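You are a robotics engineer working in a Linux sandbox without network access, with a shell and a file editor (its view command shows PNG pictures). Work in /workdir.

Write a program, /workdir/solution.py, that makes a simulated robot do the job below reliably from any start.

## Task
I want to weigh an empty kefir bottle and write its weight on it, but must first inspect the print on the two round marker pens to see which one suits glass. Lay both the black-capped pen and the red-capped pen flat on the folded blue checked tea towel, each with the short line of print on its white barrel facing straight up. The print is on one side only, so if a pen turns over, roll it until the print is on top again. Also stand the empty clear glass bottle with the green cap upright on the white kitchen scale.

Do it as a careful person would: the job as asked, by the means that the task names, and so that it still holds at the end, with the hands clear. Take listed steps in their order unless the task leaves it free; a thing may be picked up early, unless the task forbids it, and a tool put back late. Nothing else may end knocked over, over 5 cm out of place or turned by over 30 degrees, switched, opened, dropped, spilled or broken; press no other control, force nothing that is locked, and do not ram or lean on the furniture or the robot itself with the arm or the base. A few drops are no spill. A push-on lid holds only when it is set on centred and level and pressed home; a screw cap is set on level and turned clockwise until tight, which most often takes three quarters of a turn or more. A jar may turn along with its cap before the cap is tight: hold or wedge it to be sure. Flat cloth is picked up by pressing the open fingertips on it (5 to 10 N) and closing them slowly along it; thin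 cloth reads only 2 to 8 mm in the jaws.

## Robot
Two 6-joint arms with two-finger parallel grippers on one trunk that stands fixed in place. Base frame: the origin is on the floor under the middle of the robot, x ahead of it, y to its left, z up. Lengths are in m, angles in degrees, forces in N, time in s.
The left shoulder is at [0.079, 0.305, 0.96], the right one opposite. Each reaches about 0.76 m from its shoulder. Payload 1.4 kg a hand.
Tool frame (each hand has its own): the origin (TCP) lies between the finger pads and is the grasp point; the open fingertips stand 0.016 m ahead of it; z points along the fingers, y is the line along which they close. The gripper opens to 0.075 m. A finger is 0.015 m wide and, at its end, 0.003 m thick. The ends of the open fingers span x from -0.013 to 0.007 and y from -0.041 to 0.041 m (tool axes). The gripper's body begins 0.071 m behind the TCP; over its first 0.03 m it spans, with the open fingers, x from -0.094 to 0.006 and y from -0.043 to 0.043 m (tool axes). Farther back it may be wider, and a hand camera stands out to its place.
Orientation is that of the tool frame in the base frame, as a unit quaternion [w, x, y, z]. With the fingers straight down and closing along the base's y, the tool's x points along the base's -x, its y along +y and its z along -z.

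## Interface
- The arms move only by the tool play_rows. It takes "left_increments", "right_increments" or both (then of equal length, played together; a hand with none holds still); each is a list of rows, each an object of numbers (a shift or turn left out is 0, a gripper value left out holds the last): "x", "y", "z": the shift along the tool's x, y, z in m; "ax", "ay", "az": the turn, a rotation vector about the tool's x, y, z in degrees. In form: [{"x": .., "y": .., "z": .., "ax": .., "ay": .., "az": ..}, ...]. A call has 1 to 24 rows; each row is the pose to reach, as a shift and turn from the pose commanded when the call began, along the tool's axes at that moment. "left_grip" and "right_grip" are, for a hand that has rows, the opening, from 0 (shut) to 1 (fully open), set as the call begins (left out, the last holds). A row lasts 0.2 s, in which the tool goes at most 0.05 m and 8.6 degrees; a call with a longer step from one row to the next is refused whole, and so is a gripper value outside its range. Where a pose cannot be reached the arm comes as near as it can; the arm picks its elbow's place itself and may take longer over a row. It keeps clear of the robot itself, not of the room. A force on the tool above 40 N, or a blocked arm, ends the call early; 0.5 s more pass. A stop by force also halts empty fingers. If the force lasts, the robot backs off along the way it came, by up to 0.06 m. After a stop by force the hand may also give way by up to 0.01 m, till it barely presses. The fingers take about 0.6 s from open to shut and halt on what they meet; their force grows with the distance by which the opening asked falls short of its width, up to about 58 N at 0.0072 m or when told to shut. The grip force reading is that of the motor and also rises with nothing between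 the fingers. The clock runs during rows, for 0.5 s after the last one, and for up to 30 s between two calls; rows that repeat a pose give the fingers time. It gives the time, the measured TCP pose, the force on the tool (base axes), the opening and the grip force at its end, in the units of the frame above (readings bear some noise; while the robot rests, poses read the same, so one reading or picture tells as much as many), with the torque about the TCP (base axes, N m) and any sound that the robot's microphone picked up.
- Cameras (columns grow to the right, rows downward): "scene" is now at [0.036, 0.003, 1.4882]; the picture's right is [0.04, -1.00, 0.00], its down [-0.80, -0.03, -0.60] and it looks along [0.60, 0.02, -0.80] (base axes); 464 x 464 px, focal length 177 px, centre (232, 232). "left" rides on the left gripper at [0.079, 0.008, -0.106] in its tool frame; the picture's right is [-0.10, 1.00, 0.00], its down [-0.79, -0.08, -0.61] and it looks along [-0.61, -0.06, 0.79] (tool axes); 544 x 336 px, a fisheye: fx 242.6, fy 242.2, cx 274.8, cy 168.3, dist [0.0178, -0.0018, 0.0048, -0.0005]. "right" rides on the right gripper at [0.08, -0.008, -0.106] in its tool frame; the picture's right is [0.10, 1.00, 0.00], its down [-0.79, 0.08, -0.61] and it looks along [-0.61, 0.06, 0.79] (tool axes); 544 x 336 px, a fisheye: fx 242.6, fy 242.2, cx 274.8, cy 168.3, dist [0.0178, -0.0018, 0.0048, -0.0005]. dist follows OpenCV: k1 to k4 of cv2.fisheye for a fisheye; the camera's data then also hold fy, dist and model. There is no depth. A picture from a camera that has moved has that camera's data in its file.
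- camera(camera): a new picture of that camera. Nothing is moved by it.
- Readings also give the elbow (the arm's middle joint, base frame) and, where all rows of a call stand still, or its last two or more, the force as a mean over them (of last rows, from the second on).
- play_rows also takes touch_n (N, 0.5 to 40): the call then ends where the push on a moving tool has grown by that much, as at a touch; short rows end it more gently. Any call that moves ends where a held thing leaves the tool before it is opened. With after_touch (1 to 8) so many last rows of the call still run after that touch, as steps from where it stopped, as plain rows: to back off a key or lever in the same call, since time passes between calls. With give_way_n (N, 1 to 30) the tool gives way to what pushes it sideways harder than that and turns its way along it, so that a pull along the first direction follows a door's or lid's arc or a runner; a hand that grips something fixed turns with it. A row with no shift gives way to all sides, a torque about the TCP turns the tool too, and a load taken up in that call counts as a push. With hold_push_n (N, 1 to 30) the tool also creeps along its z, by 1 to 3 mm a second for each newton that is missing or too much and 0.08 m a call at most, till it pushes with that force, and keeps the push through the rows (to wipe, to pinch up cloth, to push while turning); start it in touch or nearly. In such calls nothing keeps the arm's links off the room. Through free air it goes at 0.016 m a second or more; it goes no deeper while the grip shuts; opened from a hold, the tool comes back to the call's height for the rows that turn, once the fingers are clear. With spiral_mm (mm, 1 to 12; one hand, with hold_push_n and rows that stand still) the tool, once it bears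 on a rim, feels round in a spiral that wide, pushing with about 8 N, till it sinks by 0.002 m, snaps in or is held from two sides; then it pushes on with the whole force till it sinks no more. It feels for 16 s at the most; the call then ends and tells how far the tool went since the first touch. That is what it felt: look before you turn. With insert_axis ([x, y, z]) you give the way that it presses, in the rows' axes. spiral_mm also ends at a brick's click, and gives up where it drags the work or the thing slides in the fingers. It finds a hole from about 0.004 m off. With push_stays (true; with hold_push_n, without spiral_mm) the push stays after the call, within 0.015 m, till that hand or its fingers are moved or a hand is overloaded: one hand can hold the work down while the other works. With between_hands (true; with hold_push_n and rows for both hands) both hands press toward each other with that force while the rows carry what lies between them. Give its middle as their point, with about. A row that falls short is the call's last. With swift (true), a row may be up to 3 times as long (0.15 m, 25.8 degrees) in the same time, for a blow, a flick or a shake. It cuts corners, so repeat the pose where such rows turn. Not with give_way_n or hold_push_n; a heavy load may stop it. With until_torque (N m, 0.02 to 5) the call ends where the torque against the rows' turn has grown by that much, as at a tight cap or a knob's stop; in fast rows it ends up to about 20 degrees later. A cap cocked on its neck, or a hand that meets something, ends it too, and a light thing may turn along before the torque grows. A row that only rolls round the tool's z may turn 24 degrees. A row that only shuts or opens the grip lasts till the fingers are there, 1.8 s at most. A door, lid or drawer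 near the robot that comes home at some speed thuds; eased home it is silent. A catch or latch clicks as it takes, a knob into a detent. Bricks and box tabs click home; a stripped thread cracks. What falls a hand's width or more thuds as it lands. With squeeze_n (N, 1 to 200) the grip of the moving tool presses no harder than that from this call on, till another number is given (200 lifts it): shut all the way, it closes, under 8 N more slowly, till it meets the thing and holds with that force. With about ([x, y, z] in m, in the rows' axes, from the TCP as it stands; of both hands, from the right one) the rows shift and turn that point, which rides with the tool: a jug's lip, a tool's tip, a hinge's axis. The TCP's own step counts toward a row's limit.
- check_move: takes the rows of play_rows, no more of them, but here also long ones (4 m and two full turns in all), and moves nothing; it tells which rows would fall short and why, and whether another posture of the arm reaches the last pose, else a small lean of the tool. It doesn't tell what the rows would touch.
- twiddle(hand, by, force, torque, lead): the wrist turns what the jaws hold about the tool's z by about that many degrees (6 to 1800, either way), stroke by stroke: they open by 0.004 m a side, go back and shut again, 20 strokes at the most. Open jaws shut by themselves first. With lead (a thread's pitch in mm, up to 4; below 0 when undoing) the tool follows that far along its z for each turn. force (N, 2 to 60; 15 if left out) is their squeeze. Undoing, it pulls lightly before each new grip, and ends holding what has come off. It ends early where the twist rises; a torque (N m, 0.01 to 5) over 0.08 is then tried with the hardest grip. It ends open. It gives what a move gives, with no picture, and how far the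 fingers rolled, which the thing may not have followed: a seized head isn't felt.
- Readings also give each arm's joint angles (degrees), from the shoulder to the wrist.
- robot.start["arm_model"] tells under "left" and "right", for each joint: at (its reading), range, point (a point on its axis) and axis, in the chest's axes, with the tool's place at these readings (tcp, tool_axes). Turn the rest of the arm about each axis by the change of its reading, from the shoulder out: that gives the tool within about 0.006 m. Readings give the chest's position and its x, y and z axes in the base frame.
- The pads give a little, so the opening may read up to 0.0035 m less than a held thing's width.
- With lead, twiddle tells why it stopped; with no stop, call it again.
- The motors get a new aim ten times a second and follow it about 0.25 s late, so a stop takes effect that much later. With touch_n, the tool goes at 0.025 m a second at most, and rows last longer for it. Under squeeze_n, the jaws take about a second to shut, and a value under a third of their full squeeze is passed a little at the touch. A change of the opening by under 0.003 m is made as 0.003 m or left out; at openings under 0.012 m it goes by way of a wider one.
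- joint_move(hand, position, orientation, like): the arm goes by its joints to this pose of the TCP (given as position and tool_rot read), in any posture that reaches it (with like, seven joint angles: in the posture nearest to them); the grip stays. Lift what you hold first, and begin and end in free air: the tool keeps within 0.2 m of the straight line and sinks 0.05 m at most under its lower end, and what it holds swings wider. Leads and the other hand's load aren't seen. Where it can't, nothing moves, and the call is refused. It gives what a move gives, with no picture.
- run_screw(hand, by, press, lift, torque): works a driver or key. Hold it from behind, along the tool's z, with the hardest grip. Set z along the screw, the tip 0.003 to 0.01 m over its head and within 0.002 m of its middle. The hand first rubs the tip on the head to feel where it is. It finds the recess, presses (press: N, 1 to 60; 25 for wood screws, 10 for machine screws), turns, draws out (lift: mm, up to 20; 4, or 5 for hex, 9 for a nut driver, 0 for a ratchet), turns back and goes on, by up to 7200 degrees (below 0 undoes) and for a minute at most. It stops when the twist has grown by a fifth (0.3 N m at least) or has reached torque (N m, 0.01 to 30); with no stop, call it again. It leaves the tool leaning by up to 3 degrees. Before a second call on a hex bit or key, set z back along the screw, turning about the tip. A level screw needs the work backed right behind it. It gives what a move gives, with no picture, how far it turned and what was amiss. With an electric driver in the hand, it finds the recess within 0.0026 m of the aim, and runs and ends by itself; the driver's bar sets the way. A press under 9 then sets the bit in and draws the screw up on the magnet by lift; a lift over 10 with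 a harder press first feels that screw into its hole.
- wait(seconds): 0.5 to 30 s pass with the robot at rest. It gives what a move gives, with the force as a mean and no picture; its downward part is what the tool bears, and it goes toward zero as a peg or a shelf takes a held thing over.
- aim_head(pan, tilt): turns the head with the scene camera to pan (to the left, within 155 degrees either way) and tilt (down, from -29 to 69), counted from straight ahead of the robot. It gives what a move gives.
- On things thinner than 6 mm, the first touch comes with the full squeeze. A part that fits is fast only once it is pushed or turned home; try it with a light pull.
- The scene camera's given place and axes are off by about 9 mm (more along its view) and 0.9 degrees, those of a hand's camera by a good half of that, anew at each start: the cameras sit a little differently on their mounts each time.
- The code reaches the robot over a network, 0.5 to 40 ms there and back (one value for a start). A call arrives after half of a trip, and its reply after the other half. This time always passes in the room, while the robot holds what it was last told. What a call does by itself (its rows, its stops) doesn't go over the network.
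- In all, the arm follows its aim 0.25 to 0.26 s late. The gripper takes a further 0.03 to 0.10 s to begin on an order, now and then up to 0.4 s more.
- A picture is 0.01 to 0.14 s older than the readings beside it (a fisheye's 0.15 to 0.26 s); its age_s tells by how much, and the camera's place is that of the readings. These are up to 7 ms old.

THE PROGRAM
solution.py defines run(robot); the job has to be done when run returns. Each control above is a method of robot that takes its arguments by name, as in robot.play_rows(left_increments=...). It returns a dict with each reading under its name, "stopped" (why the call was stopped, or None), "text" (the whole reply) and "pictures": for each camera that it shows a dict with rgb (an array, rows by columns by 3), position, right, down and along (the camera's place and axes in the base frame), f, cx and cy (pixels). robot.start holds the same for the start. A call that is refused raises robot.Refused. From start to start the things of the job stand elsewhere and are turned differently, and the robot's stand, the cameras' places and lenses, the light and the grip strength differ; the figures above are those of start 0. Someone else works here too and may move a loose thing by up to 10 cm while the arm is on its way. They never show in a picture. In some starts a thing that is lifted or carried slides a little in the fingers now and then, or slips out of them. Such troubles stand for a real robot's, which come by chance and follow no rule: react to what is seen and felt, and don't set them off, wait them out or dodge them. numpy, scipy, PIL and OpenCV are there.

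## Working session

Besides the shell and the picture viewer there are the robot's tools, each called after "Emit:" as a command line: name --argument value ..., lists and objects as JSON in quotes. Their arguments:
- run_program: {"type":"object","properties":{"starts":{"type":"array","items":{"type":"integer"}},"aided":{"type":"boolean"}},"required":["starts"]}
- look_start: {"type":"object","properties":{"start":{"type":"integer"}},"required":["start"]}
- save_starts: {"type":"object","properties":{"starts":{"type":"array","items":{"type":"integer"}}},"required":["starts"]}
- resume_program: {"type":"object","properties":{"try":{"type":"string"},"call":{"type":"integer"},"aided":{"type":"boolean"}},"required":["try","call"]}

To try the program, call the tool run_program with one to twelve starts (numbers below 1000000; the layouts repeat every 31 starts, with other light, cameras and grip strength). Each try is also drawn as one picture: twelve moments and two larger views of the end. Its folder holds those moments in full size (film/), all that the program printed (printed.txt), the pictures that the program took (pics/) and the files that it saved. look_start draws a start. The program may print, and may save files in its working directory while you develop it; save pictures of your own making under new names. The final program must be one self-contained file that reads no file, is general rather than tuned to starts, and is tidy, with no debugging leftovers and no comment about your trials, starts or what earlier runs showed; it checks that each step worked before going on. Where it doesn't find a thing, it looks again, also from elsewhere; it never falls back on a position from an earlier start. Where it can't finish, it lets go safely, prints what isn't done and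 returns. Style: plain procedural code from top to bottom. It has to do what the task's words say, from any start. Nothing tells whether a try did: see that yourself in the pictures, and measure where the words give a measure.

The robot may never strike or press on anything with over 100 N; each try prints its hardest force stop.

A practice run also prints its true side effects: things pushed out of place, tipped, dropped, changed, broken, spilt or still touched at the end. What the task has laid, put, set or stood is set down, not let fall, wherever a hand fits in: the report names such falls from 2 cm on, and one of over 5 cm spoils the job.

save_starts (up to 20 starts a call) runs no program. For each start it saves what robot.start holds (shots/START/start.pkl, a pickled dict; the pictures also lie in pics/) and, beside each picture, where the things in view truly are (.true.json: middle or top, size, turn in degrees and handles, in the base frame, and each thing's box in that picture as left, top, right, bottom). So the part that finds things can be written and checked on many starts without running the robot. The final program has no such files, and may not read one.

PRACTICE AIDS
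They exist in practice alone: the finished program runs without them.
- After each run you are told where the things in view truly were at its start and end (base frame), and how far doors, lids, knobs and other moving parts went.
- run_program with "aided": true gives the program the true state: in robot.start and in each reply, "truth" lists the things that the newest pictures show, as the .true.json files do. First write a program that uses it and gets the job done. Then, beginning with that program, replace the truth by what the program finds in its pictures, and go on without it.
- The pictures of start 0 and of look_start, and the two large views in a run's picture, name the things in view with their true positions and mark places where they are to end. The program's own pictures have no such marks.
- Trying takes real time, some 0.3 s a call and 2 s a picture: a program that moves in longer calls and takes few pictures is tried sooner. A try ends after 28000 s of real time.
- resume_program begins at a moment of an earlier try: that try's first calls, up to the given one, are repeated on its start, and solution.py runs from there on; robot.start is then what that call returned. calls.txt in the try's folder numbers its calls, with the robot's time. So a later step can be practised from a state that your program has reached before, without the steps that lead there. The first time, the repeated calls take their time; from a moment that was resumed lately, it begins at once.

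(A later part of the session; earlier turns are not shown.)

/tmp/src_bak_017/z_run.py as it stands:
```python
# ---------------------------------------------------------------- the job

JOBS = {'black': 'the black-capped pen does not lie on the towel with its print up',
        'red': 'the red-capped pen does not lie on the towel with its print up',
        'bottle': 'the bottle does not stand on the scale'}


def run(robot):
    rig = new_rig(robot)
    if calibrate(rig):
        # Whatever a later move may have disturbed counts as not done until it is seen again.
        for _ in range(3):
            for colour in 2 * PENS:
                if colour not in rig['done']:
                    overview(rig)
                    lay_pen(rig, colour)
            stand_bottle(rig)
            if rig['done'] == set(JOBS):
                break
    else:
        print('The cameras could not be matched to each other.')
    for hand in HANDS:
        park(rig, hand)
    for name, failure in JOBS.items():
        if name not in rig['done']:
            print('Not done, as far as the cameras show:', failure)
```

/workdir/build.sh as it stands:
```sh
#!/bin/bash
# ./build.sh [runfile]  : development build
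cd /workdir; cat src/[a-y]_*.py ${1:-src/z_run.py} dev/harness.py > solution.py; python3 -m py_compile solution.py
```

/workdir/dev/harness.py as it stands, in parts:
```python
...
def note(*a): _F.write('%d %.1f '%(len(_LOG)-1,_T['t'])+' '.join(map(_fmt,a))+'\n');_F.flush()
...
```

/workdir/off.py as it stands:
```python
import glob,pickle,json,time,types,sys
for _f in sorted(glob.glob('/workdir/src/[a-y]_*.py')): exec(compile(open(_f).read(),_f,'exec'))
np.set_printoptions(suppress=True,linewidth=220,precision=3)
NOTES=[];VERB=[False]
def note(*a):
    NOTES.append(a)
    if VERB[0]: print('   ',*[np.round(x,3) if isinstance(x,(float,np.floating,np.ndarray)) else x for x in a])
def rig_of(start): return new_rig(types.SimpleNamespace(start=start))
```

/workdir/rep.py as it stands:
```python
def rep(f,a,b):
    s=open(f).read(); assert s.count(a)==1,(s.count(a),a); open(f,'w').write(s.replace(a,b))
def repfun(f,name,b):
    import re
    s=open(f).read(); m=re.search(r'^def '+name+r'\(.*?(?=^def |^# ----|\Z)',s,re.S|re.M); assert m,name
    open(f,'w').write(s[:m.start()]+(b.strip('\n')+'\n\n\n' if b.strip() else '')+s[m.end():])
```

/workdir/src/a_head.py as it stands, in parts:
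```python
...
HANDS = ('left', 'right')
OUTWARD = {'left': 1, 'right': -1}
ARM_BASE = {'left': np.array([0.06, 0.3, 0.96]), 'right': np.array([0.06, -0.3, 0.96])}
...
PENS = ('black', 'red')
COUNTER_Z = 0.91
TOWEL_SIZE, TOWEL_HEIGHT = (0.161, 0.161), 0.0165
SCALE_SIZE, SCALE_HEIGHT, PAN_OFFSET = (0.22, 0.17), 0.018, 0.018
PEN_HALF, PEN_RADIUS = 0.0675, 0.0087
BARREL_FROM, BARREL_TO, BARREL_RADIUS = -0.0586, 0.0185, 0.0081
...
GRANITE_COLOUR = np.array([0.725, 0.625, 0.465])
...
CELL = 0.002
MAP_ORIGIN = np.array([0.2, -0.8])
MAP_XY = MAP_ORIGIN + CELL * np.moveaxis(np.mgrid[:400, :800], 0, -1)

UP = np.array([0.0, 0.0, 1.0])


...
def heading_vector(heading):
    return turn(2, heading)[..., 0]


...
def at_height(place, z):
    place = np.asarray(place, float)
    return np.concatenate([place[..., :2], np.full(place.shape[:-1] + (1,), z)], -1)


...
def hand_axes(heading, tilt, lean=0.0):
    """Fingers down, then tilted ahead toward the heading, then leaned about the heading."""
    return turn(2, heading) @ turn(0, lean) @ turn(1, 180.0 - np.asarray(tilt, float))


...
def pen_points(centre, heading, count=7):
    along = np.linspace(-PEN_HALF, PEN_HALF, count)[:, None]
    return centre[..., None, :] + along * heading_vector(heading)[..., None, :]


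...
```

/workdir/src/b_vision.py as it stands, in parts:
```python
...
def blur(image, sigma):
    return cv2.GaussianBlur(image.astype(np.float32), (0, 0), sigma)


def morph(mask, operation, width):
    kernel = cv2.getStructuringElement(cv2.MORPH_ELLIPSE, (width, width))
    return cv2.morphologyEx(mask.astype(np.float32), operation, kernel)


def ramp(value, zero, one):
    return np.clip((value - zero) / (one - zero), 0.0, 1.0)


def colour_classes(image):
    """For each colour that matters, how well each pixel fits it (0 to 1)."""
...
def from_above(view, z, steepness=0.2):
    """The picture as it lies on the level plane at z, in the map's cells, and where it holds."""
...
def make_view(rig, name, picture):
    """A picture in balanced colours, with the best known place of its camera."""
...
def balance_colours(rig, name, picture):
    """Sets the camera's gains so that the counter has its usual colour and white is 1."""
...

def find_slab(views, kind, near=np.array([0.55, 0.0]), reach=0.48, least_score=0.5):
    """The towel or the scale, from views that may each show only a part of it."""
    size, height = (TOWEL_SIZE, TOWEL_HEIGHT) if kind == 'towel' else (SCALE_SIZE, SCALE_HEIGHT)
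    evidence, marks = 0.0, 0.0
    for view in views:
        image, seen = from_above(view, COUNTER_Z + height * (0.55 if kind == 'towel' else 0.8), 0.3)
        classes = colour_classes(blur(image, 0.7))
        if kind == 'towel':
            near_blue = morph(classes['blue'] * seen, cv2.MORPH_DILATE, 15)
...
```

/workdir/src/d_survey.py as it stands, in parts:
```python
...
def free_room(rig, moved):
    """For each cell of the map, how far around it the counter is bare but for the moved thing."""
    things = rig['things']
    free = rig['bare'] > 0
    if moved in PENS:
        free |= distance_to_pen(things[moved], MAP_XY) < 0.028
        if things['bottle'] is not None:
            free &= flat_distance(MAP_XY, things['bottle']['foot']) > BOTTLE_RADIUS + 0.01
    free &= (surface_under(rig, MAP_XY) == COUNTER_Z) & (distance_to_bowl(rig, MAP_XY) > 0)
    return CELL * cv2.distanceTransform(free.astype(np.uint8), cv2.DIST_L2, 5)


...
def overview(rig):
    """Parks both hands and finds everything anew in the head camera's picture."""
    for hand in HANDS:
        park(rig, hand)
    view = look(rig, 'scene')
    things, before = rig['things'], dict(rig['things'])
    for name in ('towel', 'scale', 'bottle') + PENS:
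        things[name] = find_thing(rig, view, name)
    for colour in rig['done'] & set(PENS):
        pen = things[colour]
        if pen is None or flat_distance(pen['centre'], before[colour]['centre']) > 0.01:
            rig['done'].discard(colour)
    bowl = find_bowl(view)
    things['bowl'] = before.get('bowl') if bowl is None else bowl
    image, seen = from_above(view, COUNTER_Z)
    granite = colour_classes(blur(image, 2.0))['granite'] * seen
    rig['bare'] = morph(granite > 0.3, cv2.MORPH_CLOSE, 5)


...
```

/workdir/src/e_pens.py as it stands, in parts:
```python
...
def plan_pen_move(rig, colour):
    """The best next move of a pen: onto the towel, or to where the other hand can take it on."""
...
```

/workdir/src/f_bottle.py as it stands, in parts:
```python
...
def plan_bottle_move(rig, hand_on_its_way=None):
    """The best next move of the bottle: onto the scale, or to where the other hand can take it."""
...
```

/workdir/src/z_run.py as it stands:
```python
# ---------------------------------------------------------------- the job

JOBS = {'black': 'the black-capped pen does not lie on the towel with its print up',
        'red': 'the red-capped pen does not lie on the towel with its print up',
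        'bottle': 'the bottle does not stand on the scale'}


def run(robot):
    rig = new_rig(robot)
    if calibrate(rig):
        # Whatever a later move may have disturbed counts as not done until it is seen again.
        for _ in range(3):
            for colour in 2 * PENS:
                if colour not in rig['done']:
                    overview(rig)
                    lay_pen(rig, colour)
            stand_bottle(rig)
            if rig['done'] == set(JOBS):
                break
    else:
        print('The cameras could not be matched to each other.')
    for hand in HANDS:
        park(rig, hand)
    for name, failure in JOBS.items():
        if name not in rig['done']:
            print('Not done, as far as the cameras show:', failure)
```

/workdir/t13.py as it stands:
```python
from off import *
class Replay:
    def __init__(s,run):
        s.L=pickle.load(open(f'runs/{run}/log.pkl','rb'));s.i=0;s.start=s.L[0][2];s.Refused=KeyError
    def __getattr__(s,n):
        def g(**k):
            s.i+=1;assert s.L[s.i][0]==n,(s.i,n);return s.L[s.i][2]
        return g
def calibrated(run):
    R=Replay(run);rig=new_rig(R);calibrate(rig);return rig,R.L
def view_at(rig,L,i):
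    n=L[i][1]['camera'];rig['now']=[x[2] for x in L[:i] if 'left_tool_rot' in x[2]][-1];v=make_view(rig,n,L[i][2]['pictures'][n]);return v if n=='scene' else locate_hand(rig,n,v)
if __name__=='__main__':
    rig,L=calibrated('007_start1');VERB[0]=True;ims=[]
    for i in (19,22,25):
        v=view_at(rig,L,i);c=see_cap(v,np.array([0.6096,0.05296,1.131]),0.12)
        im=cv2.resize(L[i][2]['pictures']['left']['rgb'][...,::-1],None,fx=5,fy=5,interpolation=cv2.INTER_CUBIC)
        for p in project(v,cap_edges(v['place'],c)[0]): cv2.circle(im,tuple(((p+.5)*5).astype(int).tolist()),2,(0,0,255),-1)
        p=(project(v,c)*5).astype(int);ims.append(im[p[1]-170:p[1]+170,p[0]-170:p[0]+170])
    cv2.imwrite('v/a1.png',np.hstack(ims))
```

View /workdir/v/a1.png

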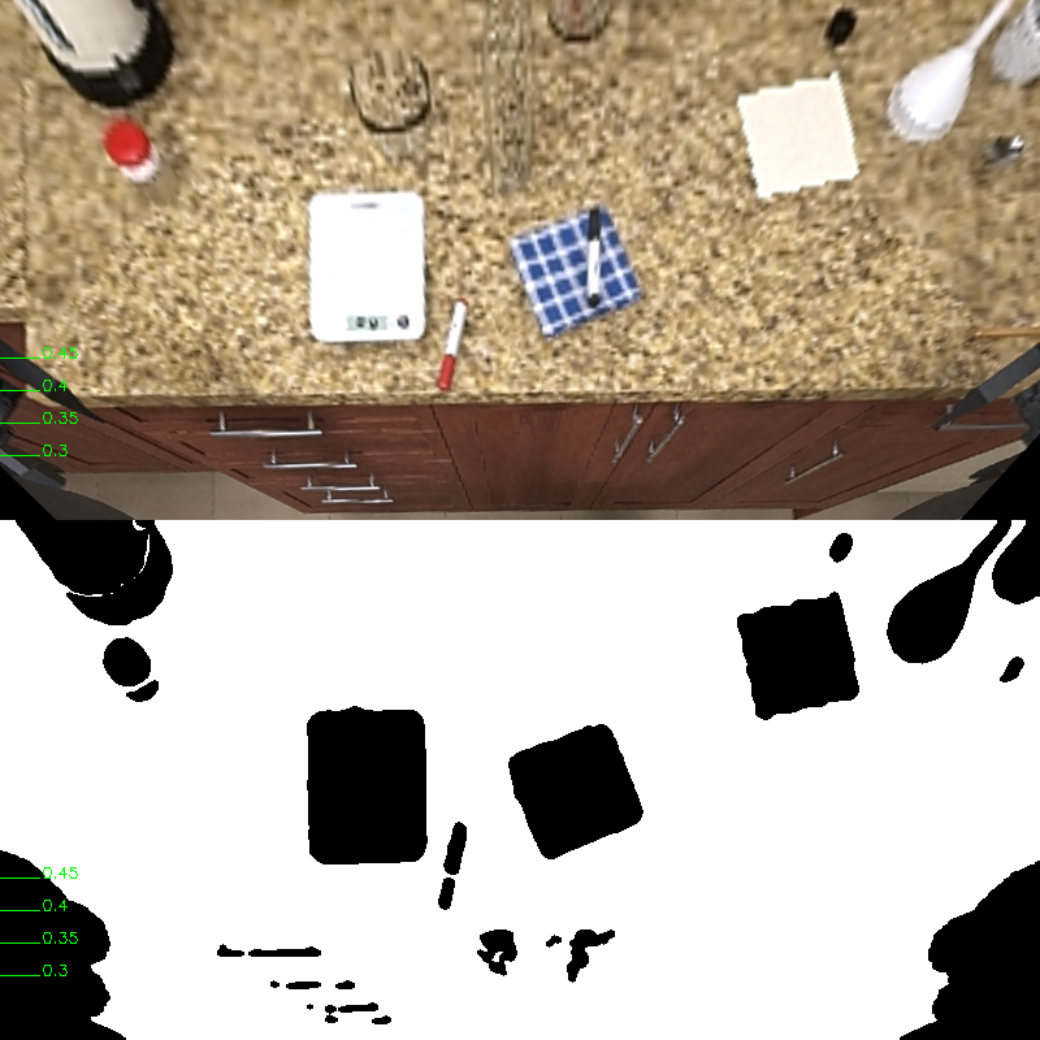

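```bash
cd /workdir && cat rep.py; cat > e.py <<'E'
from rep import *
s=open('src/b_vision.py').read()
new='''def find_counter(view):
    """The cells of the map that lie on the counter: beyond its straight edge over dark cabinets."""
    image, seen = from_above(view, COUNTER_Z)
    used = (seen > 0) & (np.abs(MAP_XY[..., 1]) < 0.55)
    brightness = np.minimum(image[..., 1], 0.8 * GRANITE_COLOUR[1])[used]
    best_step, beyond = -np.inf, None
    for heading in np.arange(-15.0, 15.1, 0.5):
        depth = MAP_XY @ heading_vector(heading)[:2]
        rows = (depth[used] / CELL).astype(int)
        profile = np.bincount(rows, brightness) / np.maximum(np.bincount(rows), 1)
        for row in range(int(0.27 / CELL), int(0.55 / CELL)):
            step = profile[row:row + 15].mean() - profile[row - 15:row].mean()
            if step > best_step:
                best_step, beyond = step, depth - row * CELL
    note('edge', best_step, MAP_XY[np.abs(beyond[:, 400]).argmin(), 400, 0], np.degrees((beyond[0, 401] - beyond[0, 400]) / CELL))  # DEV
    return beyond > COUNTER_FACE


def find_slab('''
s=s.replace('def find_slab(',new,1);open('src/b_vision.py','w').write(s)
s=open('src/a_head.py').read()
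s=s.replace("COUNTER_Z = 0.91\n","COUNTER_Z = 0.91\n# How wide the counter's front face appears in the map.\nCOUNTER_FACE = 0.018\n");open('src/a_head.py','w').write(s)
E
python3 e.py; cat > t25.py <<'E'
from t13 import *
ims=[]
for d in sorted(glob.glob('runs/018_*')+glob.glob('runs/019_*')+glob.glob('runs/023_*')):
    f=sorted(glob.glob(d+'/pics/*_scene.png'))[1]
    c=json.load(open(f[:-4]+'.json'));c['rgb']=cv2.imread(f)[...,::-1].copy()
    rig=rig_of(pickle.load(open('shots/0/start.pkl','rb')))
    for h in HANDS:
        heading = 50.0 * OUTWARD[h]
        p=at_height(ARM_BASE[h] + 0.29 * heading_vector(heading), COUNTER_Z + 0.14);q=Rotation.from_matrix(hand_axes(heading, 15.0)).as_quat()
        rig['now']=dict(rig['now'],**{h+'_position':p,h+'_tool_rot':[q[3],*q[:3]]})
    balance_colours(rig,'scene',c);v=make_view(rig,'scene',c);NOTES.clear();t=time.time()
    on=find_counter(v);t=time.time()-t
    image,seen=from_above(v,COUNTER_Z)
    g=colour_classes(blur(image, 2.0))['granite']>0.3
    cab=(~on)&(seen>0)&(np.abs(MAP_XY[...,1])<0.2)&(MAP_XY[...,0]>NOTES[0][2]-0.08)&(MAP_XY[...,0]<NOTES[0][2]-0.01)
    print(d,np.round(NOTES[0][1:],3),'cabinet as granite %.2f'%g[cab].mean(),np.median(image[cab],0),'%.2fs'%t)
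    a=(np.clip(image[...,::-1],0,1)*255).astype(np.uint8)
    e=on&~np.roll(on,1,0);e[:,(np.arange(800)//20)%2==0]=False;a[e]=(255,0,0)
    ims.append(a[50:140,200:600][::-1,::-1])
while len(ims)%3: ims.append(ims[0]*0)
cv2.imwrite('v/a1.png',np.vstack([np.hstack(ims[i:i+3]) for i in range(0,len(ims),3)]))
E
python3 t25.py
```

```text
def rep(f,a,b):
    s=open(f).read(); assert s.count(a)==1,(s.count(a),a); open(f,'w').write(s.replace(a,b))
def repfun(f,name,b):
    import re
    s=open(f).read(); m=re.search(r'^def '+name+r'\(.*?(?=^def |^# ----|\Z)',s,re.S|re.M); assert m,name
    open(f,'w').write(s[:m.start()]+(b.strip('\n')+'\n\n\n' if b.strip() else '')+s[m.end():])
runs/018_start310 [ 0.241  0.336 -0.5  ] cabinet as granite 0.99 [0.334 0.204 0.164] 0.15s
runs/018_start311 [ 0.23   0.314 -0.5  ] cabinet as granite 0.82 [0.383 0.228 0.174] 0.15s
runs/018_start312 [0.25  0.378 0.   ] cabinet as granite 0.37 [0.386 0.217 0.163] 0.15s
runs/018_start313 [0.253 0.364 0.   ] cabinet as granite 0.54 [0.395 0.23  0.175] 0.15s
runs/018_start314 [0.248 0.37  1.   ] cabinet as granite 0.26 [0.404 0.229 0.172] 0.14s
runs/018_start315 [ 0.24   0.322 -0.5  ] cabinet as granite 0.94 [0.352 0.211 0.165] 0.15s
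runs/018_start316 [0.252 0.38  0.   ] cabinet as granite 0.51 [0.378 0.218 0.167] 0.15s
runs/018_start317 [ 0.238  0.34  -0.5  ] cabinet as granite 1.00 [0.348 0.213 0.168] 0.14s
runs/018_start318 [ 0.252  0.394 -1.   ] cabinet as granite 0.58 [0.377 0.219 0.166] 0.15s
runs/018_start319 [0.233 0.316 0.   ] cabinet as granite 0.99 [0.356 0.222 0.179] 0.15s
runs/019_start320 [0.245 0.38  1.   ] cabinet as granite 0.78 [0.375 0.221 0.175] 0.13s
runs/019_start321 [0.247 0.376 0.   ] cabinet as granite 0.41 [0.41  0.235 0.177] 0.14s
runs/019_start322 [0.243 0.33  0.5  ] cabinet as granite 0.85 [0.35  0.207 0.161] 0.15s
runs/019_start323 [0.231 0.33  0.5  ] cabinet as granite 0.83 [0.361 0.214 0.168] 0.14s
runs/019_start324 [ 0.245  0.332 -1.   ] cabinet as granite 0.90 [0.341 0.203 0.161] 0.14s
runs/019_start325 [ 0.239  0.336 -0.5  ] cabinet as granite 0.98 [0.349 0.212 0.169] 0.15s
runs/019_start326 [0.258 0.372 0.   ] cabinet as granite 0.80 [0.356 0.209 0.164] 0.15s
runs/019_start327 [ 0.23  0.33 -0.5 ] cabinet as granite 0.97 [0.361 0.219 0.173] 0.14s
runs/019_start328 [ 0.242  0.39  -0.5  ] cabinet as granite 0.37 [0.4   0.23  0.173] 0.15s
runs/019_start329 [0.171 0.27  0.   ] cabinet as granite 0.99 [0.354 0.221 0.177] 0.15s
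runs/019_start330 [0.255 0.354 0.   ] cabinet as granite 0.84 [0.356 0.213 0.167] 0.14s
runs/023_start344 [0.25 0.37 0.  ] cabinet as granite 0.24 [0.396 0.223 0.167] 0.14s
runs/023_start350 [0.235 0.328 0.5  ] cabinet as granite 0.93 [0.334 0.201 0.158] 0.14s
runs/023_start351 [0.256 0.366 0.   ] cabinet as granite 0.79 [0.382 0.224 0.175] 0.14s
runs/023_start357 [ 0.25   0.378 -1.   ] cabinet as granite 0.75 [0.365 0.213 0.164] 0.14s
runs/023_start359 [0.255 0.368 0.   ] cabinet as granite 0.43 [0.402 0.232 0.174] 0.14s
runs/023_start363 [0.261 0.378 0.   ] cabinet as granite 0.50 [0.383 0.221 0.169] 0.14s
```

View /workdir/v/a1.png

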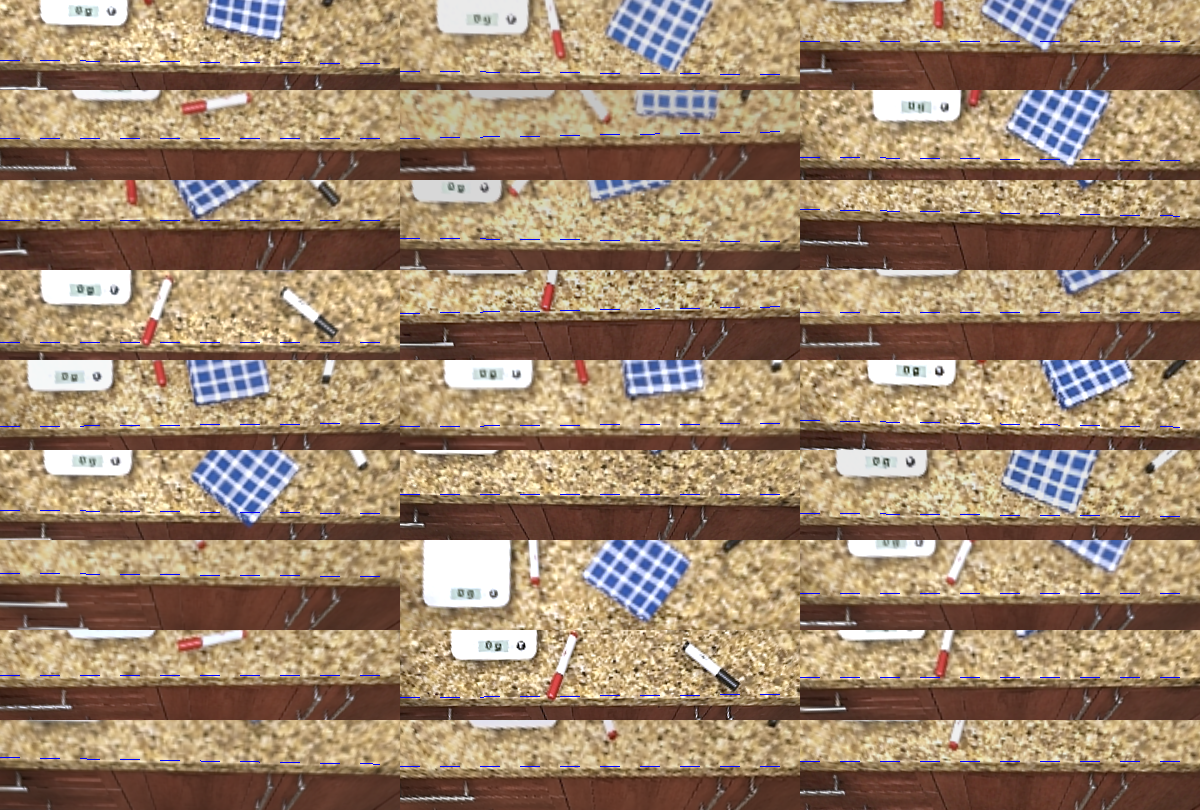

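```bash
cd /workdir && cat > e.py <<'E'
from rep import *
repfun('src/b_vision.py','find_counter','''def find_counter(view):
    """The cells of the map that lie on the counter: beyond its straight edge over dark cabinets."""
    image, seen = from_above(view, COUNTER_Z)
    used = (seen > 0) & (np.abs(MAP_XY[..., 1]) < 0.55)
    brightness = ramp(image[used, 1], 0.25, 0.5)
    best_step, beyond = -np.inf, None
    for heading in np.arange(-10.0, 10.1, 0.5):
        depth = MAP_XY @ heading_vector(heading)[:2]
        rows = (depth[used] / CELL).astype(int)
        profile = np.bincount(rows, brightness) / np.maximum(np.bincount(rows), 1)
        for row in range(int(MAP_ORIGIN[0] / CELL), int(0.55 / CELL)):
            step = profile[row:row + 15].mean() - profile[row - 15:row].mean()
            if step > best_step:
                best_step, beyond = step, depth - row * CELL
    note('edge', best_step, MAP_XY[np.abs(beyond[:, 400]).argmin(), 400, 0], np.degrees((beyond[0, 401] - beyond[0, 400]) / CELL))  # DEV
    return beyond > COUNTER_BRINK
''')
rep('src/a_head.py',"# How wide the counter's front face appears in the map.\nCOUNTER_FACE = 0.018\n","")
rep('src/a_head.py',"MAP_XY = MAP_ORIGIN + CELL * np.moveaxis(np.mgrid[:400, :800], 0, -1)\n","MAP_XY = MAP_ORIGIN + CELL * np.moveaxis(np.mgrid[:400, :800], 0, -1)\n# The counter's front face, as it appears in the map, and a strip on which nothing is set down.\nCOUNTER_BRINK = 0.025\n")
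rep('src/d_survey.py',"    return CELL * cv2.distanceTransform(free.astype(np.uint8), cv2.DIST_L2, 5)","    return CELL * cv2.distanceTransform((free & rig['counter']).astype(np.uint8), cv2.DIST_L2, 5)")
rep('src/d_survey.py',"    rig['bare'] = morph(granite > 0.3, cv2.MORPH_CLOSE, 5)\n","    rig['bare'], rig['counter'] = morph(granite > 0.3, cv2.MORPH_CLOSE, 5), find_counter(view)\n")
E
python3 e.py; python3 t25.py | awk '{print $1,$2,$3,$4,$5}' | tr '\n' ';'; echo; ls runs | sed 's/.*start//' | awk '{print $1%31}' | sort -n | uniq -c | tr '\n' ' '; grep -h "goal=counter" runs/*/notes.txt | awk '{print $(NF-3),$(NF-2),$NF}' | sort | uniq -c
```

```text
runs/018_start310 [ 0.786 0.336 -0.5;runs/018_start311 [ 0.823 0.314 -0.5;runs/018_start312 [ 0.813 0.376 -0.5;runs/018_start313 [ 0.837 0.362 -0.5;runs/018_start314 [0.819 0.37 1. ];runs/018_start315 [ 0.791 0.324 -0.5;runs/018_start316 [0.794 0.384 0. ];runs/018_start317 [ 0.816 0.34 -0.5;runs/018_start318 [ 0.773 0.394 -1.;runs/018_start319 [0.809 0.318 0. ];runs/019_start320 [0.777 0.38 1. ];runs/019_start321 [0.83 0.376 0.5 ];runs/019_start322 [0.808 0.332 1. ];runs/019_start323 [0.785 0.33 0.5 ];runs/019_start324 [ 0.77 0.332 -1.;runs/019_start325 [ 0.804 0.336 -0.5;runs/019_start326 [ 0.765 0.372 -0.5;runs/019_start327 [ 0.781 0.33 -0.5;runs/019_start328 [ 0.815 0.39 -0.5;runs/019_start329 [0.77 0.258 0. ];runs/019_start330 [0.815 0.354 0. ];runs/023_start344 [0.813 0.37 0.5 ];runs/023_start350 [0.748 0.33 0.5 ];runs/023_start351 [0.79 0.366 0.5 ];runs/023_start357 [ 0.816 0.378 -1.;runs/023_start359 [0.803 0.368 0.5 ];runs/023_start363 [0.788 0.38 0. ];
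      5 0       3 1       2 2       5 3       2 4       2 5       2 6       3 7       3 8       4 9       4 10       2 11       5 12       2 13       2 14       4 15       4 16       4 17       4 18       4 19       3 20       2 21       4 22       2 23       4 24       1 25       1 26       1 27       1 28       1 29       1 30       1 centre=[0.36 -0.05 heading=180
      2 centre=[0.36 0.15 heading=210
      1 centre=[0.41 0.15 heading=90
      1 centre=[0.435 -0.0000 heading=270
      1 centre=[0.435 -0.025 heading=0.0000
      1 centre=[0.435 0.05 heading=180
      3 centre=[0.46 -0.0000 heading=0.0000
      1 centre=[0.46 0.075 heading=0.0000
      1 centre=[0.46 0.075 heading=30
      2 centre=[0.485 -0.0000 heading=0.0000
      1 centre=[0.485 0.025 heading=0.0000
      2 centre=[0.485 0.075 heading=0.0000
```

```bash
cd /workdir && cat > t26.py <<'E'
from t13 import *
import off
def offline_rig(d):
    f=sorted(glob.glob(d+'/pics/*_scene.png'))[1]
    c=json.load(open(f[:-4]+'.json'));c['rgb']=cv2.imread(f)[...,::-1].copy()
    rig=rig_of(pickle.load(open('shots/0/start.pkl','rb')))
    for h in HANDS:
        heading = 50.0 * OUTWARD[h]
        p=at_height(ARM_BASE[h] + 0.29 * heading_vector(heading), COUNTER_Z + 0.14);q=Rotation.from_matrix(hand_axes(heading, 15.0)).as_quat()
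        rig['now']=dict(rig['now'],**{h+'_position':p,h+'_tool_rot':[q[3],*q[:3]]})
    balance_colours(rig,'scene',c)
    off.look=lambda rig,n: make_view(rig,'scene',c)
    overview(rig);return rig,make_view(rig,'scene',c)
if __name__=='__main__':
  seen=set();ims=[]
  for d in sorted(glob.glob('runs/*'))[::-1]:
    n=int(d.split('start')[1])
    if n in seen or int(d[5:8])<10 or len(glob.glob(d+'/pics/*_scene.png'))<3: continue
    seen.add(n)
    if n%2!=int(sys.argv[1]): continue
    NOTES.clear();rig,v=offline_rig(d);out=['%d L%d edge %.3f'%(n,n%31,[x for x in NOTES if x[0]=='edge'][0][2])]
    if any(rig['things'][k] is None for k in PENS+('towel','scale','bottle')): print(out,'missing');continue
    a=(np.clip(from_above(v,COUNTER_Z)[0][...,::-1],0,1)*255).astype(np.uint8);show=False
    px=lambda p: tuple(((p[:2]-MAP_ORIGIN)/CELL)[::-1].astype(int).tolist())
    for c in PENS:
        for k in range(4):
            p=plan_pen_move(rig,c)
            if p is None: out.append(c+' NONE');show=True;break
            out.append('%s %s %s %.1f'%(c[0],p['hand'][0],p['goal'][0],p['cost']))
            rig['things'][c]={'centre':p['centre'],'heading':p['heading']}
            P=pen_points(p['centre'],p['heading']);cv2.arrowedLine(a,px(P[0]),px(P[-1]),(0,200,0),2)
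            if p['goal']=='towel': break
            show=True
    for k in range(3):
        p=plan_bottle_move(rig)
        if p is None: out.append('bottle NONE');show=True;break
        out.append('B %s %.1f'%(p['hand'][0],p['cost']));rig['things']['bottle']={'foot':p['goal']};cv2.circle(a,px(p['goal']),16,(255,0,255),2)
        if p['goal'][2]>COUNTER_Z: break
        show=True
    if show or any(float(o.split()[-1])>4.5 for o in out[1:]): print(' | '.join(out))
    if show:
        a=a[50:300,220:580][::-1,::-1].copy();cv2.putText(a,str(n),(3,15),0,0.5,(255,0,0),2);cv2.imwrite(f'v/ho_{n}.png',a)
  print(len(seen),len({n%31 for n in seen}))
E
rm -f v/ho_*; (python3 t26.py 0 > v/o0.txt & python3 t26.py 1 > v/o1.txt; wait); cat v/o0.txt v/o1.txt; python3 - <<'E'
import cv2,glob,numpy as np
ims=[cv2.imread(f) for f in sorted(glob.glob('/workdir/v/ho_*.png'))]
while len(ims)%4: ims.append(ims[0]*0)
cv2.imwrite('/workdir/v/a1.png',np.vstack([np.hstack(ims[i:i+4]) for i in range(0,len(ims),4)]))
E
```

```text
330 L20 edge 0.354 | b r t 2.5 | r l c 4.9 | r r t 2.8 | B l 2.1
326 L16 edge 0.372 | b r t 3.3 | r l c 7.3 | r r t 4.6 | B l 0.6
324 L14 edge 0.332 | b r t 1.8 | r l c 5.9 | r r t 2.7 | B l 0.5
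320 L10 edge 0.380 | b r t 3.3 | r r t 6.7 | B l 0.9
318 L8 edge 0.394 | b r t 3.1 | r r t 5.2 | B r 9.5
208 L22 edge 0.388 | b r t 3.9 | r r t 5.2 | B l 0.6
202 L16 edge 0.392 | b r t 3.9 | r l c 8.6 | r r t 5.2 | B l 1.0
134 L10 edge 0.356 | b r t 2.9 | r r t 6.3 | B l 0.6
150 L26 edge 0.312 | b r t 3.3 | r l c 6.3 | r r t 3.4 | B l 0.5
104 L11 edge 0.360 | b r t 2.2 | r l t 6.0 | B r 0.8
24 L24 edge 0.386 | b r t 3.8 | r l t 3.0 | B l 15.2
22 L22 edge 0.370 | b r t 3.6 | r r t 4.6 | B l 0.5
30 L30 edge 0.340 | b r t 3.4 | r r t 4.7 | B l 2.5
64 31
363 L22 edge 0.380 | b r t 4.0 | r r t 5.6 | B l 0.5
357 L16 edge 0.378 | b r t 3.2 | r l c 7.5 | r r t 4.2 | B l 0.6
351 L10 edge 0.366 | b r t 2.8 | r l c 6.9 | r r t 3.5 | B l 0.6
321 L11 edge 0.376 | b r t 2.3 | r r t 7.3 | B r 0.8
113 L20 edge 0.324 | b r t 2.2 | r r t 5.9 | B l 0.6
64 31
```

View /workdir/v/a1.png

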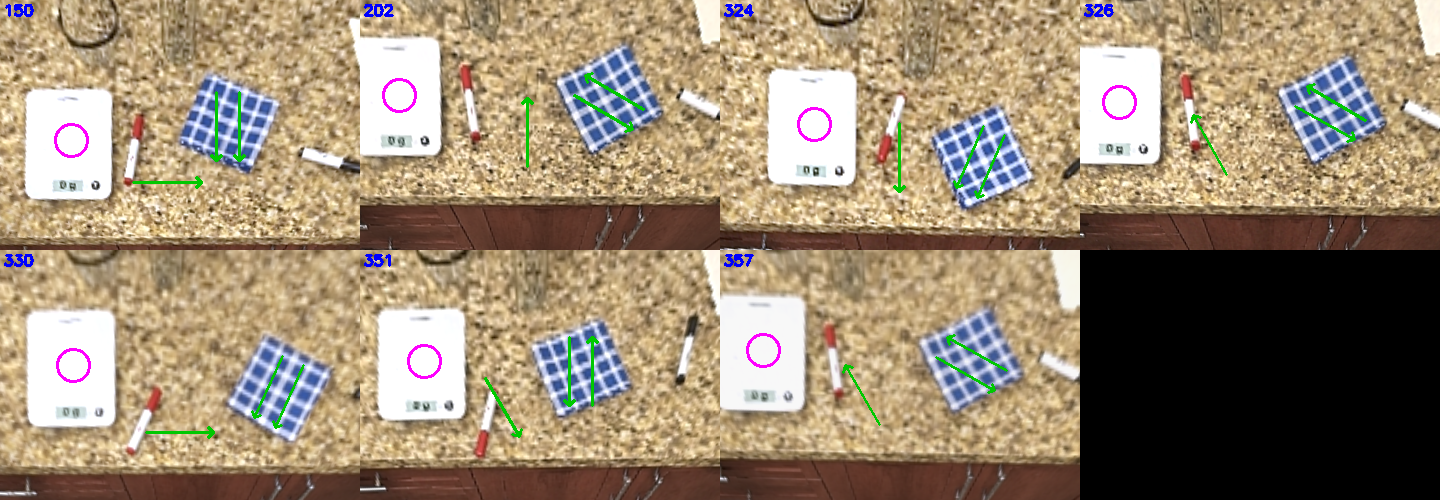

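```bash
cd /workdir && ./build.sh && wc -l solution.py
```

```text
1830 solution.py
```

Emit:
run_program --starts '[351,202,150,357]' --aided true

```text
start 351: the program ran to its end; ended at 265 s after 163 calls; force stops 0; side effects: none; picture: runs/024_start351/film.png
truly, at the start (base frame, m): marker pen middle [0.606, -0.311, 0.919], turned -13.0 degrees; folded tea towel middle [0.571, -0.095, 0.918], turned -158.0 degrees; marker pen middle [0.456, 0.095, 0.919], turned 167.0 degrees; glass bottle middle [0.725, 0.004, 1.023], turned -98.0 degrees; kitchen scale pan top [0.588, 0.22, 0.928], turned -90.0 degrees; kitchen scale tare button middle [0.484, 0.165, 0.929], slid to -0.0 (shut 0.0, open 0.002); kitchen scale middle [0.57, 0.22, 0.919], turned -90.0 degrees; top left unit drawer middle [0.627, 0.45, 0.786], slid to 0.0 (shut 0.0, open 0.475); right middle cupboard door middle [0.429, -0.449, 0.515], turned to 0.0 degrees (shut 0.0, open 108.0); second left unit drawer middle [0.627, 0.45, 0.641], slid to 0.0 (shut 0.0, open 0.475)
truly, at the end (base frame, m): marker pen middle [0.573, -0.12, 0.936], turned -1.0 degrees; folded tea towel middle [0.571, -0.095, 0.918], turned -159.0 degrees; marker pen middle [0.57, -0.075, 0.936], turned 180.0 degrees; glass bottle middle [0.583, 0.219, 1.041], turned -86.0 degrees; wooden spoon middle [0.47, -0.85, 0.918], turned -90.0 degrees
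truly, parts that move: kitchen scale tare button slides from 0 (shut) to 2 (open) mm: -0 at the start, -0 to -0 on the way, -0 at the end; top left unit drawer slides from 0 (shut) to 475 (open) mm: 0 at the start, 0 to 0 on the way, 0 at the end; right middle cupboard door turns from 0 (shut) to 108 (open) degrees: 0 at the start, 0 to 0 on the way, 0 at the end; second left unit drawer slides from 0 (shut) to 475 (open) mm: 0 at the start, 0 to 0 on the way, 0 at the end; left middle cupboard door turns from 0 (shut) to 108 (open) degrees: 0 at the start, 0 to 0 on the way, 0 at the end; dial turns from 0 (shut) to 355 (open) degrees: 0 at the start, 0 to 0 on the way, 0 at the end; kettle switch turns from 0 (shut) to 14 (open) degrees: 0 at the start, 0 to 0 on the way, 0 at the end

start 202: the program ran to its end; ended at 316 s after 191 calls; force stops 0; side effects: none; picture: runs/024_start202/film.png
truly, at the start (base frame, m): marker pen middle [0.552, -0.337, 0.919], turned -117.0 degrees; folded tea towel middle [0.575, -0.141, 0.918], turned -152.0 degrees; marker pen middle [0.564, 0.128, 0.919], turned 9.0 degrees; glass bottle middle [0.727, 0.102, 1.023], turned 61.0 degrees; kitchen scale pan top [0.588, 0.27, 0.928], turned -90.0 degrees; kitchen scale tare button middle [0.484, 0.215, 0.929], slid to -0.0 (shut 0.0, open 0.002); kitchen scale middle [0.57, 0.27, 0.919], turned -90.0 degrees; top left unit drawer middle [0.627, 0.5, 0.786], slid to 0.0 (shut 0.0, open 0.475); right middle cupboard door middle [0.429, -0.399, 0.515], turned to 0.0 degrees (shut 0.0, open 108.0)
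truly, at the end (base frame, m): marker pen middle [0.551, -0.127, 0.936], turned -122.0 degrees; folded tea towel middle [0.574, -0.138, 0.918], turned -154.0 degrees; marker pen middle [0.596, -0.152, 0.936], turned 59.0 degrees; glass bottle middle [0.599, 0.271, 1.041], turned 75.0 degrees; kitchen scale pan top [0.588, 0.27, 0.928], turned -90.0 degrees; wooden spoon middle [0.47, -0.8, 0.918], turned -90.0 degrees; kitchen scale middle [0.57, 0.27, 0.919], turned -90.0 degrees; green bottle cap middle [0.599, 0.271, 1.149], turned 75.0 degrees; top left unit drawer middle [0.627, 0.5, 0.786], slid to 0.0 (shut 0.0, open 0.475)
truly, parts that move: kitchen scale tare button slides from 0 (shut) to 2 (open) mm: -0 at the start, -0 to -0 on the way, -0 at the end; top left unit drawer slides from 0 (shut) to 475 (open) mm: 0 at the start, 0 to 0 on the way, 0 at the end; right middle cupboard door turns from 0 (shut) to 108 (open) degrees: 0 at the start, 0 to 0 on the way, 0 at the end; left middle cupboard door turns from 0 (shut) to 108 (open) degrees: 0 at the start, 0 to 0 on the way, 0 at the end; dial turns from 0 (shut) to 355 (open) degrees: 0 at the start, 0 to 0 on the way, 0 at the end

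start 150: the program ran to its end; ended at 267 s after 160 calls; force stops 0; side effects: none; picture: runs/024_start150/film.png
truly, at the start (base frame, m): marker pen middle [0.489, -0.303, 0.919], turned -106.0 degrees; folded tea towel middle [0.571, -0.099, 0.918], turned -23.0 degrees; marker pen middle [0.511, 0.091, 0.919], turned -10.0 degrees; glass bottle middle [0.725, 0.002, 1.023], turned -83.0 degrees; kitchen scale pan top [0.538, 0.22, 0.928], turned -90.0 degrees; kitchen scale tare button middle [0.434, 0.165, 0.929], slid to -0.0 (shut 0.0, open 0.002); kitchen scale middle [0.52, 0.22, 0.919], turned -90.0 degrees; top left unit drawer middle [0.577, 0.45, 0.786], slid to 0.0 (shut 0.0, open 0.475); dial middle [0.66, 0.54, 0.958], turned to 0.0 degrees (shut 0.0, open 355.0); kitchen timer middle [0.66, 0.54, 0.927], turned -80.0 degrees
truly, at the end (base frame, m): marker pen middle [0.567, -0.119, 0.936], turned 168.0 degrees; folded tea towel middle [0.571, -0.1, 0.918], turned -23.0 degrees; marker pen middle [0.577, -0.076, 0.936], turned -11.0 degrees; glass bottle middle [0.543, 0.22, 1.041], turned -65.0 degrees; kitchen scale pan top [0.538, 0.22, 0.928], turned -90.0 degrees; kitchen scale middle [0.52, 0.22, 0.919], turned -90.0 degrees; dial middle [0.66, 0.54, 0.958], turned to 0.0 degrees (shut 0.0, open 355.0); wooden spoon middle [0.42, -0.85, 0.918], turned -90.0 degrees; top left unit drawer middle [0.577, 0.45, 0.786], slid to 0.0 (shut 0.0, open 0.475); green bottle cap middle [0.543, 0.22, 1.149], turned -65.0 degrees; kitchen timer middle [0.66, 0.54, 0.927], turned -80.0 degrees
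truly, parts that move: kitchen scale tare button slides from 0 (shut) to 2 (open) mm: -0 at the start, -0 to -0 on the way, -0 at the end; top left unit drawer slides from 0 (shut) to 475 (open) mm: 0 at the start, 0 to 0 on the way, 0 at the end; dial turns from 0 (shut) to 355 (open) degrees: 0 at the start, 0 to 0 on the way, 0 at the end

start 357: the program ran to its end; ended at 314 s after 191 calls; force stops 0; side effects: none; picture: runs/024_start357/film.png
truly, at the start (base frame, m): marker pen middle [0.552, -0.337, 0.919], turned -117.0 degrees; folded tea towel middle [0.575, -0.141, 0.918], turned -152.0 degrees; marker pen middle [0.564, 0.128, 0.919], turned 9.0 degrees; glass bottle middle [0.727, 0.102, 1.023], turned 61.0 degrees; kitchen scale pan top [0.588, 0.27, 0.928], turned -90.0 degrees; kitchen scale tare button middle [0.484, 0.215, 0.929], slid to -0.0 (shut 0.0, open 0.002); kitchen scale middle [0.57, 0.27, 0.919], turned -90.0 degrees; top left unit drawer middle [0.627, 0.5, 0.786], slid to 0.0 (shut 0.0, open 0.475); right middle cupboard door middle [0.429, -0.399, 0.515], turned to 0.0 degrees (shut 0.0, open 108.0)
truly, at the end (base frame, m): marker pen middle [0.557, -0.127, 0.936], turned -132.0 degrees; folded tea towel middle [0.575, -0.14, 0.918], turned -153.0 degrees; marker pen middle [0.595, -0.157, 0.936], turned 48.0 degrees; glass bottle middle [0.601, 0.269, 1.041], turned 74.0 degrees; kitchen scale pan top [0.588, 0.27, 0.928], turned -90.0 degrees; wooden spoon middle [0.47, -0.8, 0.918], turned -90.0 degrees; kitchen scale middle [0.57, 0.27, 0.919], turned -90.0 degrees; green bottle cap middle [0.601, 0.269, 1.149], turned 74.0 degrees
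truly, parts that move: kitchen scale tare button slides from 0 (shut) to 2 (open) mm: -0 at the start, -0 to -0 on the way, -0 at the end; top left unit drawer slides from 0 (shut) to 475 (open) mm: 0 at the start, 0 to 0 on the way, 0 at the end; right middle cupboard door turns from 0 (shut) to 108 (open) degrees: 0 at the start, 0 to 0 on the way, 0 at the end; left middle cupboard door turns from 0 (shut) to 108 (open) degrees: 0 at the start, 0 to 0 on the way, 0 at the end; dial turns from 0 (shut) to 355 (open) degrees: 0 at the start, 0 to 0 on the way, 0 at the end
```

```bash
cd /workdir && for d in runs/024_*; do echo $d; grep " plan " $d/notes.txt | cut -c1-150 | awk '{print $1,$4,$5,$6,$(NF-4),$(NF-3),$(NF-2),$NF}' | tr '\n' ';'; echo; grep CAM $d/notes.txt | tail -1; cat $d/printed.txt; done; cat chk.py | head -30
```

```text
runs/024_start150
16 black cost=3.441 hand=right goal=towel centre=[0.566 -0.1173 heading=168;47 black cost=1.664 hand=right goal=towel centre=[0.5615 -0.1159 heading=156;54 red cost=5.035 hand=left goal=towel centre=[0.5756 -0.07234 heading=348;86 red cost=2.904 hand=right goal=towel centre=[0.5756 -0.07234 heading=348;96 black cost=2.48 hand=right goal=towel centre=[0.5654 -0.1192 heading=168;104 bottle cost=0.891 hand=left -0.014 -0.011] goal=[0.542 0.928];108 bottle cost=-5.504 hand=left -0.012 -0.0050] goal=[0.542 0.928];111 bottle cost=-5.811 hand=left -0.012 -0.0050] goal=[0.542 0.928];114 bottle cost=-5.811 hand=left -0.012 -0.0050] goal=[0.542 0.928];
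160 267.2 CAM scene pen[0.567, -0.119, 0.936] y168 t0 tow[0.571, -0.1, 0.918] y-23 t0 pen[0.577, -0.076, 0.936] y-11 t0 bot[0.543, 0.22, 1.041] y-65 t0
runs/024_start202
18 black cost=3.19 hand=right goal=towel centre=[0.5463 -0.1246 heading=240;48 black cost=1.529 hand=right goal=towel centre=[0.5463 -0.1246 heading=240;55 red cost=7.495 hand=left goal=counter centre=[0.51 0.075 heading=30;87 red cost=4.156 hand=right goal=towel centre=[0.5879 -0.1466 heading=60;123 red cost=2.529 hand=right goal=towel centre=[0.5879 -0.1466 heading=60;130 black cost=2.521 hand=right goal=towel centre=[0.547 -0.1219 heading=240;136 bottle cost=0.5228 hand=left -0.014 -0.011] goal=[0.582 0.928];139 bottle cost=-6.375 hand=left -0.014 -0.011] goal=[0.582 0.928];142 bottle cost=-6.375 hand=left -0.014 -0.011] goal=[0.582 0.928];145 bottle cost=-6.375 hand=left -0.014 -0.011] goal=[0.582 0.928];
191 316.4 CAM scene pen[0.551, -0.127, 0.936] y-122 t0 tow[0.574, -0.138, 0.918] y-154 t0 pen[0.596, -0.152, 0.936] y59 t0 bot[0.599, 0.271, 1.041] y75 t0
runs/024_start351
18 black cost=3.155 hand=right goal=towel centre=[0.5758 -0.1115 heading=0.0000;48 black cost=1.503 hand=right goal=towel centre=[0.5758 -0.1115 heading=0.0000;55 red cost=6.635 hand=right goal=towel centre=[0.5758 -0.0655 heading=180;92 red cost=1.894 hand=right goal=towel centre=[0.5758 -0.0655 heading=180;99 black cost=2.6 hand=right goal=towel centre=[0.5758 -0.1115 heading=0.0000;105 bottle cost=1.239 hand=left -0.012 -0.0050] goal=[0.594 0.928];109 bottle cost=-5.454 hand=left -0.012 -0.0050] goal=[0.594 0.928];112 bottle cost=-5.454 hand=left -0.012 -0.0050] goal=[0.594 0.928];115 bottle cost=-5.454 hand=left -0.012 -0.0050] goal=[0.594 0.928];
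163 265.2 CAM scene pen[0.573, -0.12, 0.936] y-1 t0 tow[0.571, -0.095, 0.918] y-159 t0 pen[0.57, -0.075, 0.936] y180 t0 bot[0.583, 0.219, 1.041] y-86 t0
runs/024_start357
18 black cost=3.269 hand=right goal=towel centre=[0.5527 -0.1349 heading=228;51 black cost=1.18 hand=right goal=towel centre=[0.5527 -0.1349 heading=228;58 red cost=7.524 hand=left goal=counter centre=[0.51 0.075 heading=30;88 red cost=4.404 hand=right goal=towel centre=[0.5886 -0.1646 heading=48;125 red cost=2.265 hand=right goal=towel centre=[0.5886 -0.1646 heading=48;132 black cost=2.524 hand=right goal=towel centre=[0.5527 -0.1349 heading=228;138 bottle cost=0.5315 hand=left -0.014 -0.011] goal=[0.59 0.928];141 bottle cost=-6.366 hand=left -0.014 -0.011] goal=[0.59 0.928];144 bottle cost=-6.366 hand=left -0.014 -0.011] goal=[0.59 0.928];147 bottle cost=-6.366 hand=left -0.014 -0.011] goal=[0.59 0.928];
191 313.7 CAM scene pen[0.557, -0.127, 0.936] y-132 t0 tow[0.575, -0.14, 0.918] y-153 t0 pen[0.595, -0.157, 0.936] y48 t0 bot[0.601, 0.269, 1.041] y74 t0
import pickle,glob,sys,re
for d in sorted(glob.glob(f'runs/{sys.argv[1]}_*')):
    L=pickle.load(open(d+'/log.pkl','rb'));N=open(d+'/notes.txt').read()
    T=[r['truth'] for n,k,r in L if n=='camera' and k['camera']=='scene' and 'truth' in r]
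    print(d[5:],[(x['name'].split()[-1][:3],x['tilt']) for x in T[-1] if x['name'] in('marker pen','glass bottle')] if T else '','lay',N.count('laying'),'grab',N.count('gripped'),'stops',re.findall(r'STOPPED .*?: (.{22})',N),N.count('STOPPED'),'locfail',N.count('locate failed'),N.split()[-2:],open(d+'/printed.txt').read()[:300])
```

```bash
cd /workdir && ./final.sh && cp solution.py dev/final_v2.py && grep -n "note(\|dev_look\|truth\|DEV" solution.py; diff dev/final_v1.py solution.py | grep -c '^[<>]'
```

```text
unused top []
undefined play {'refusal'}
lines 1768 long []
67
```

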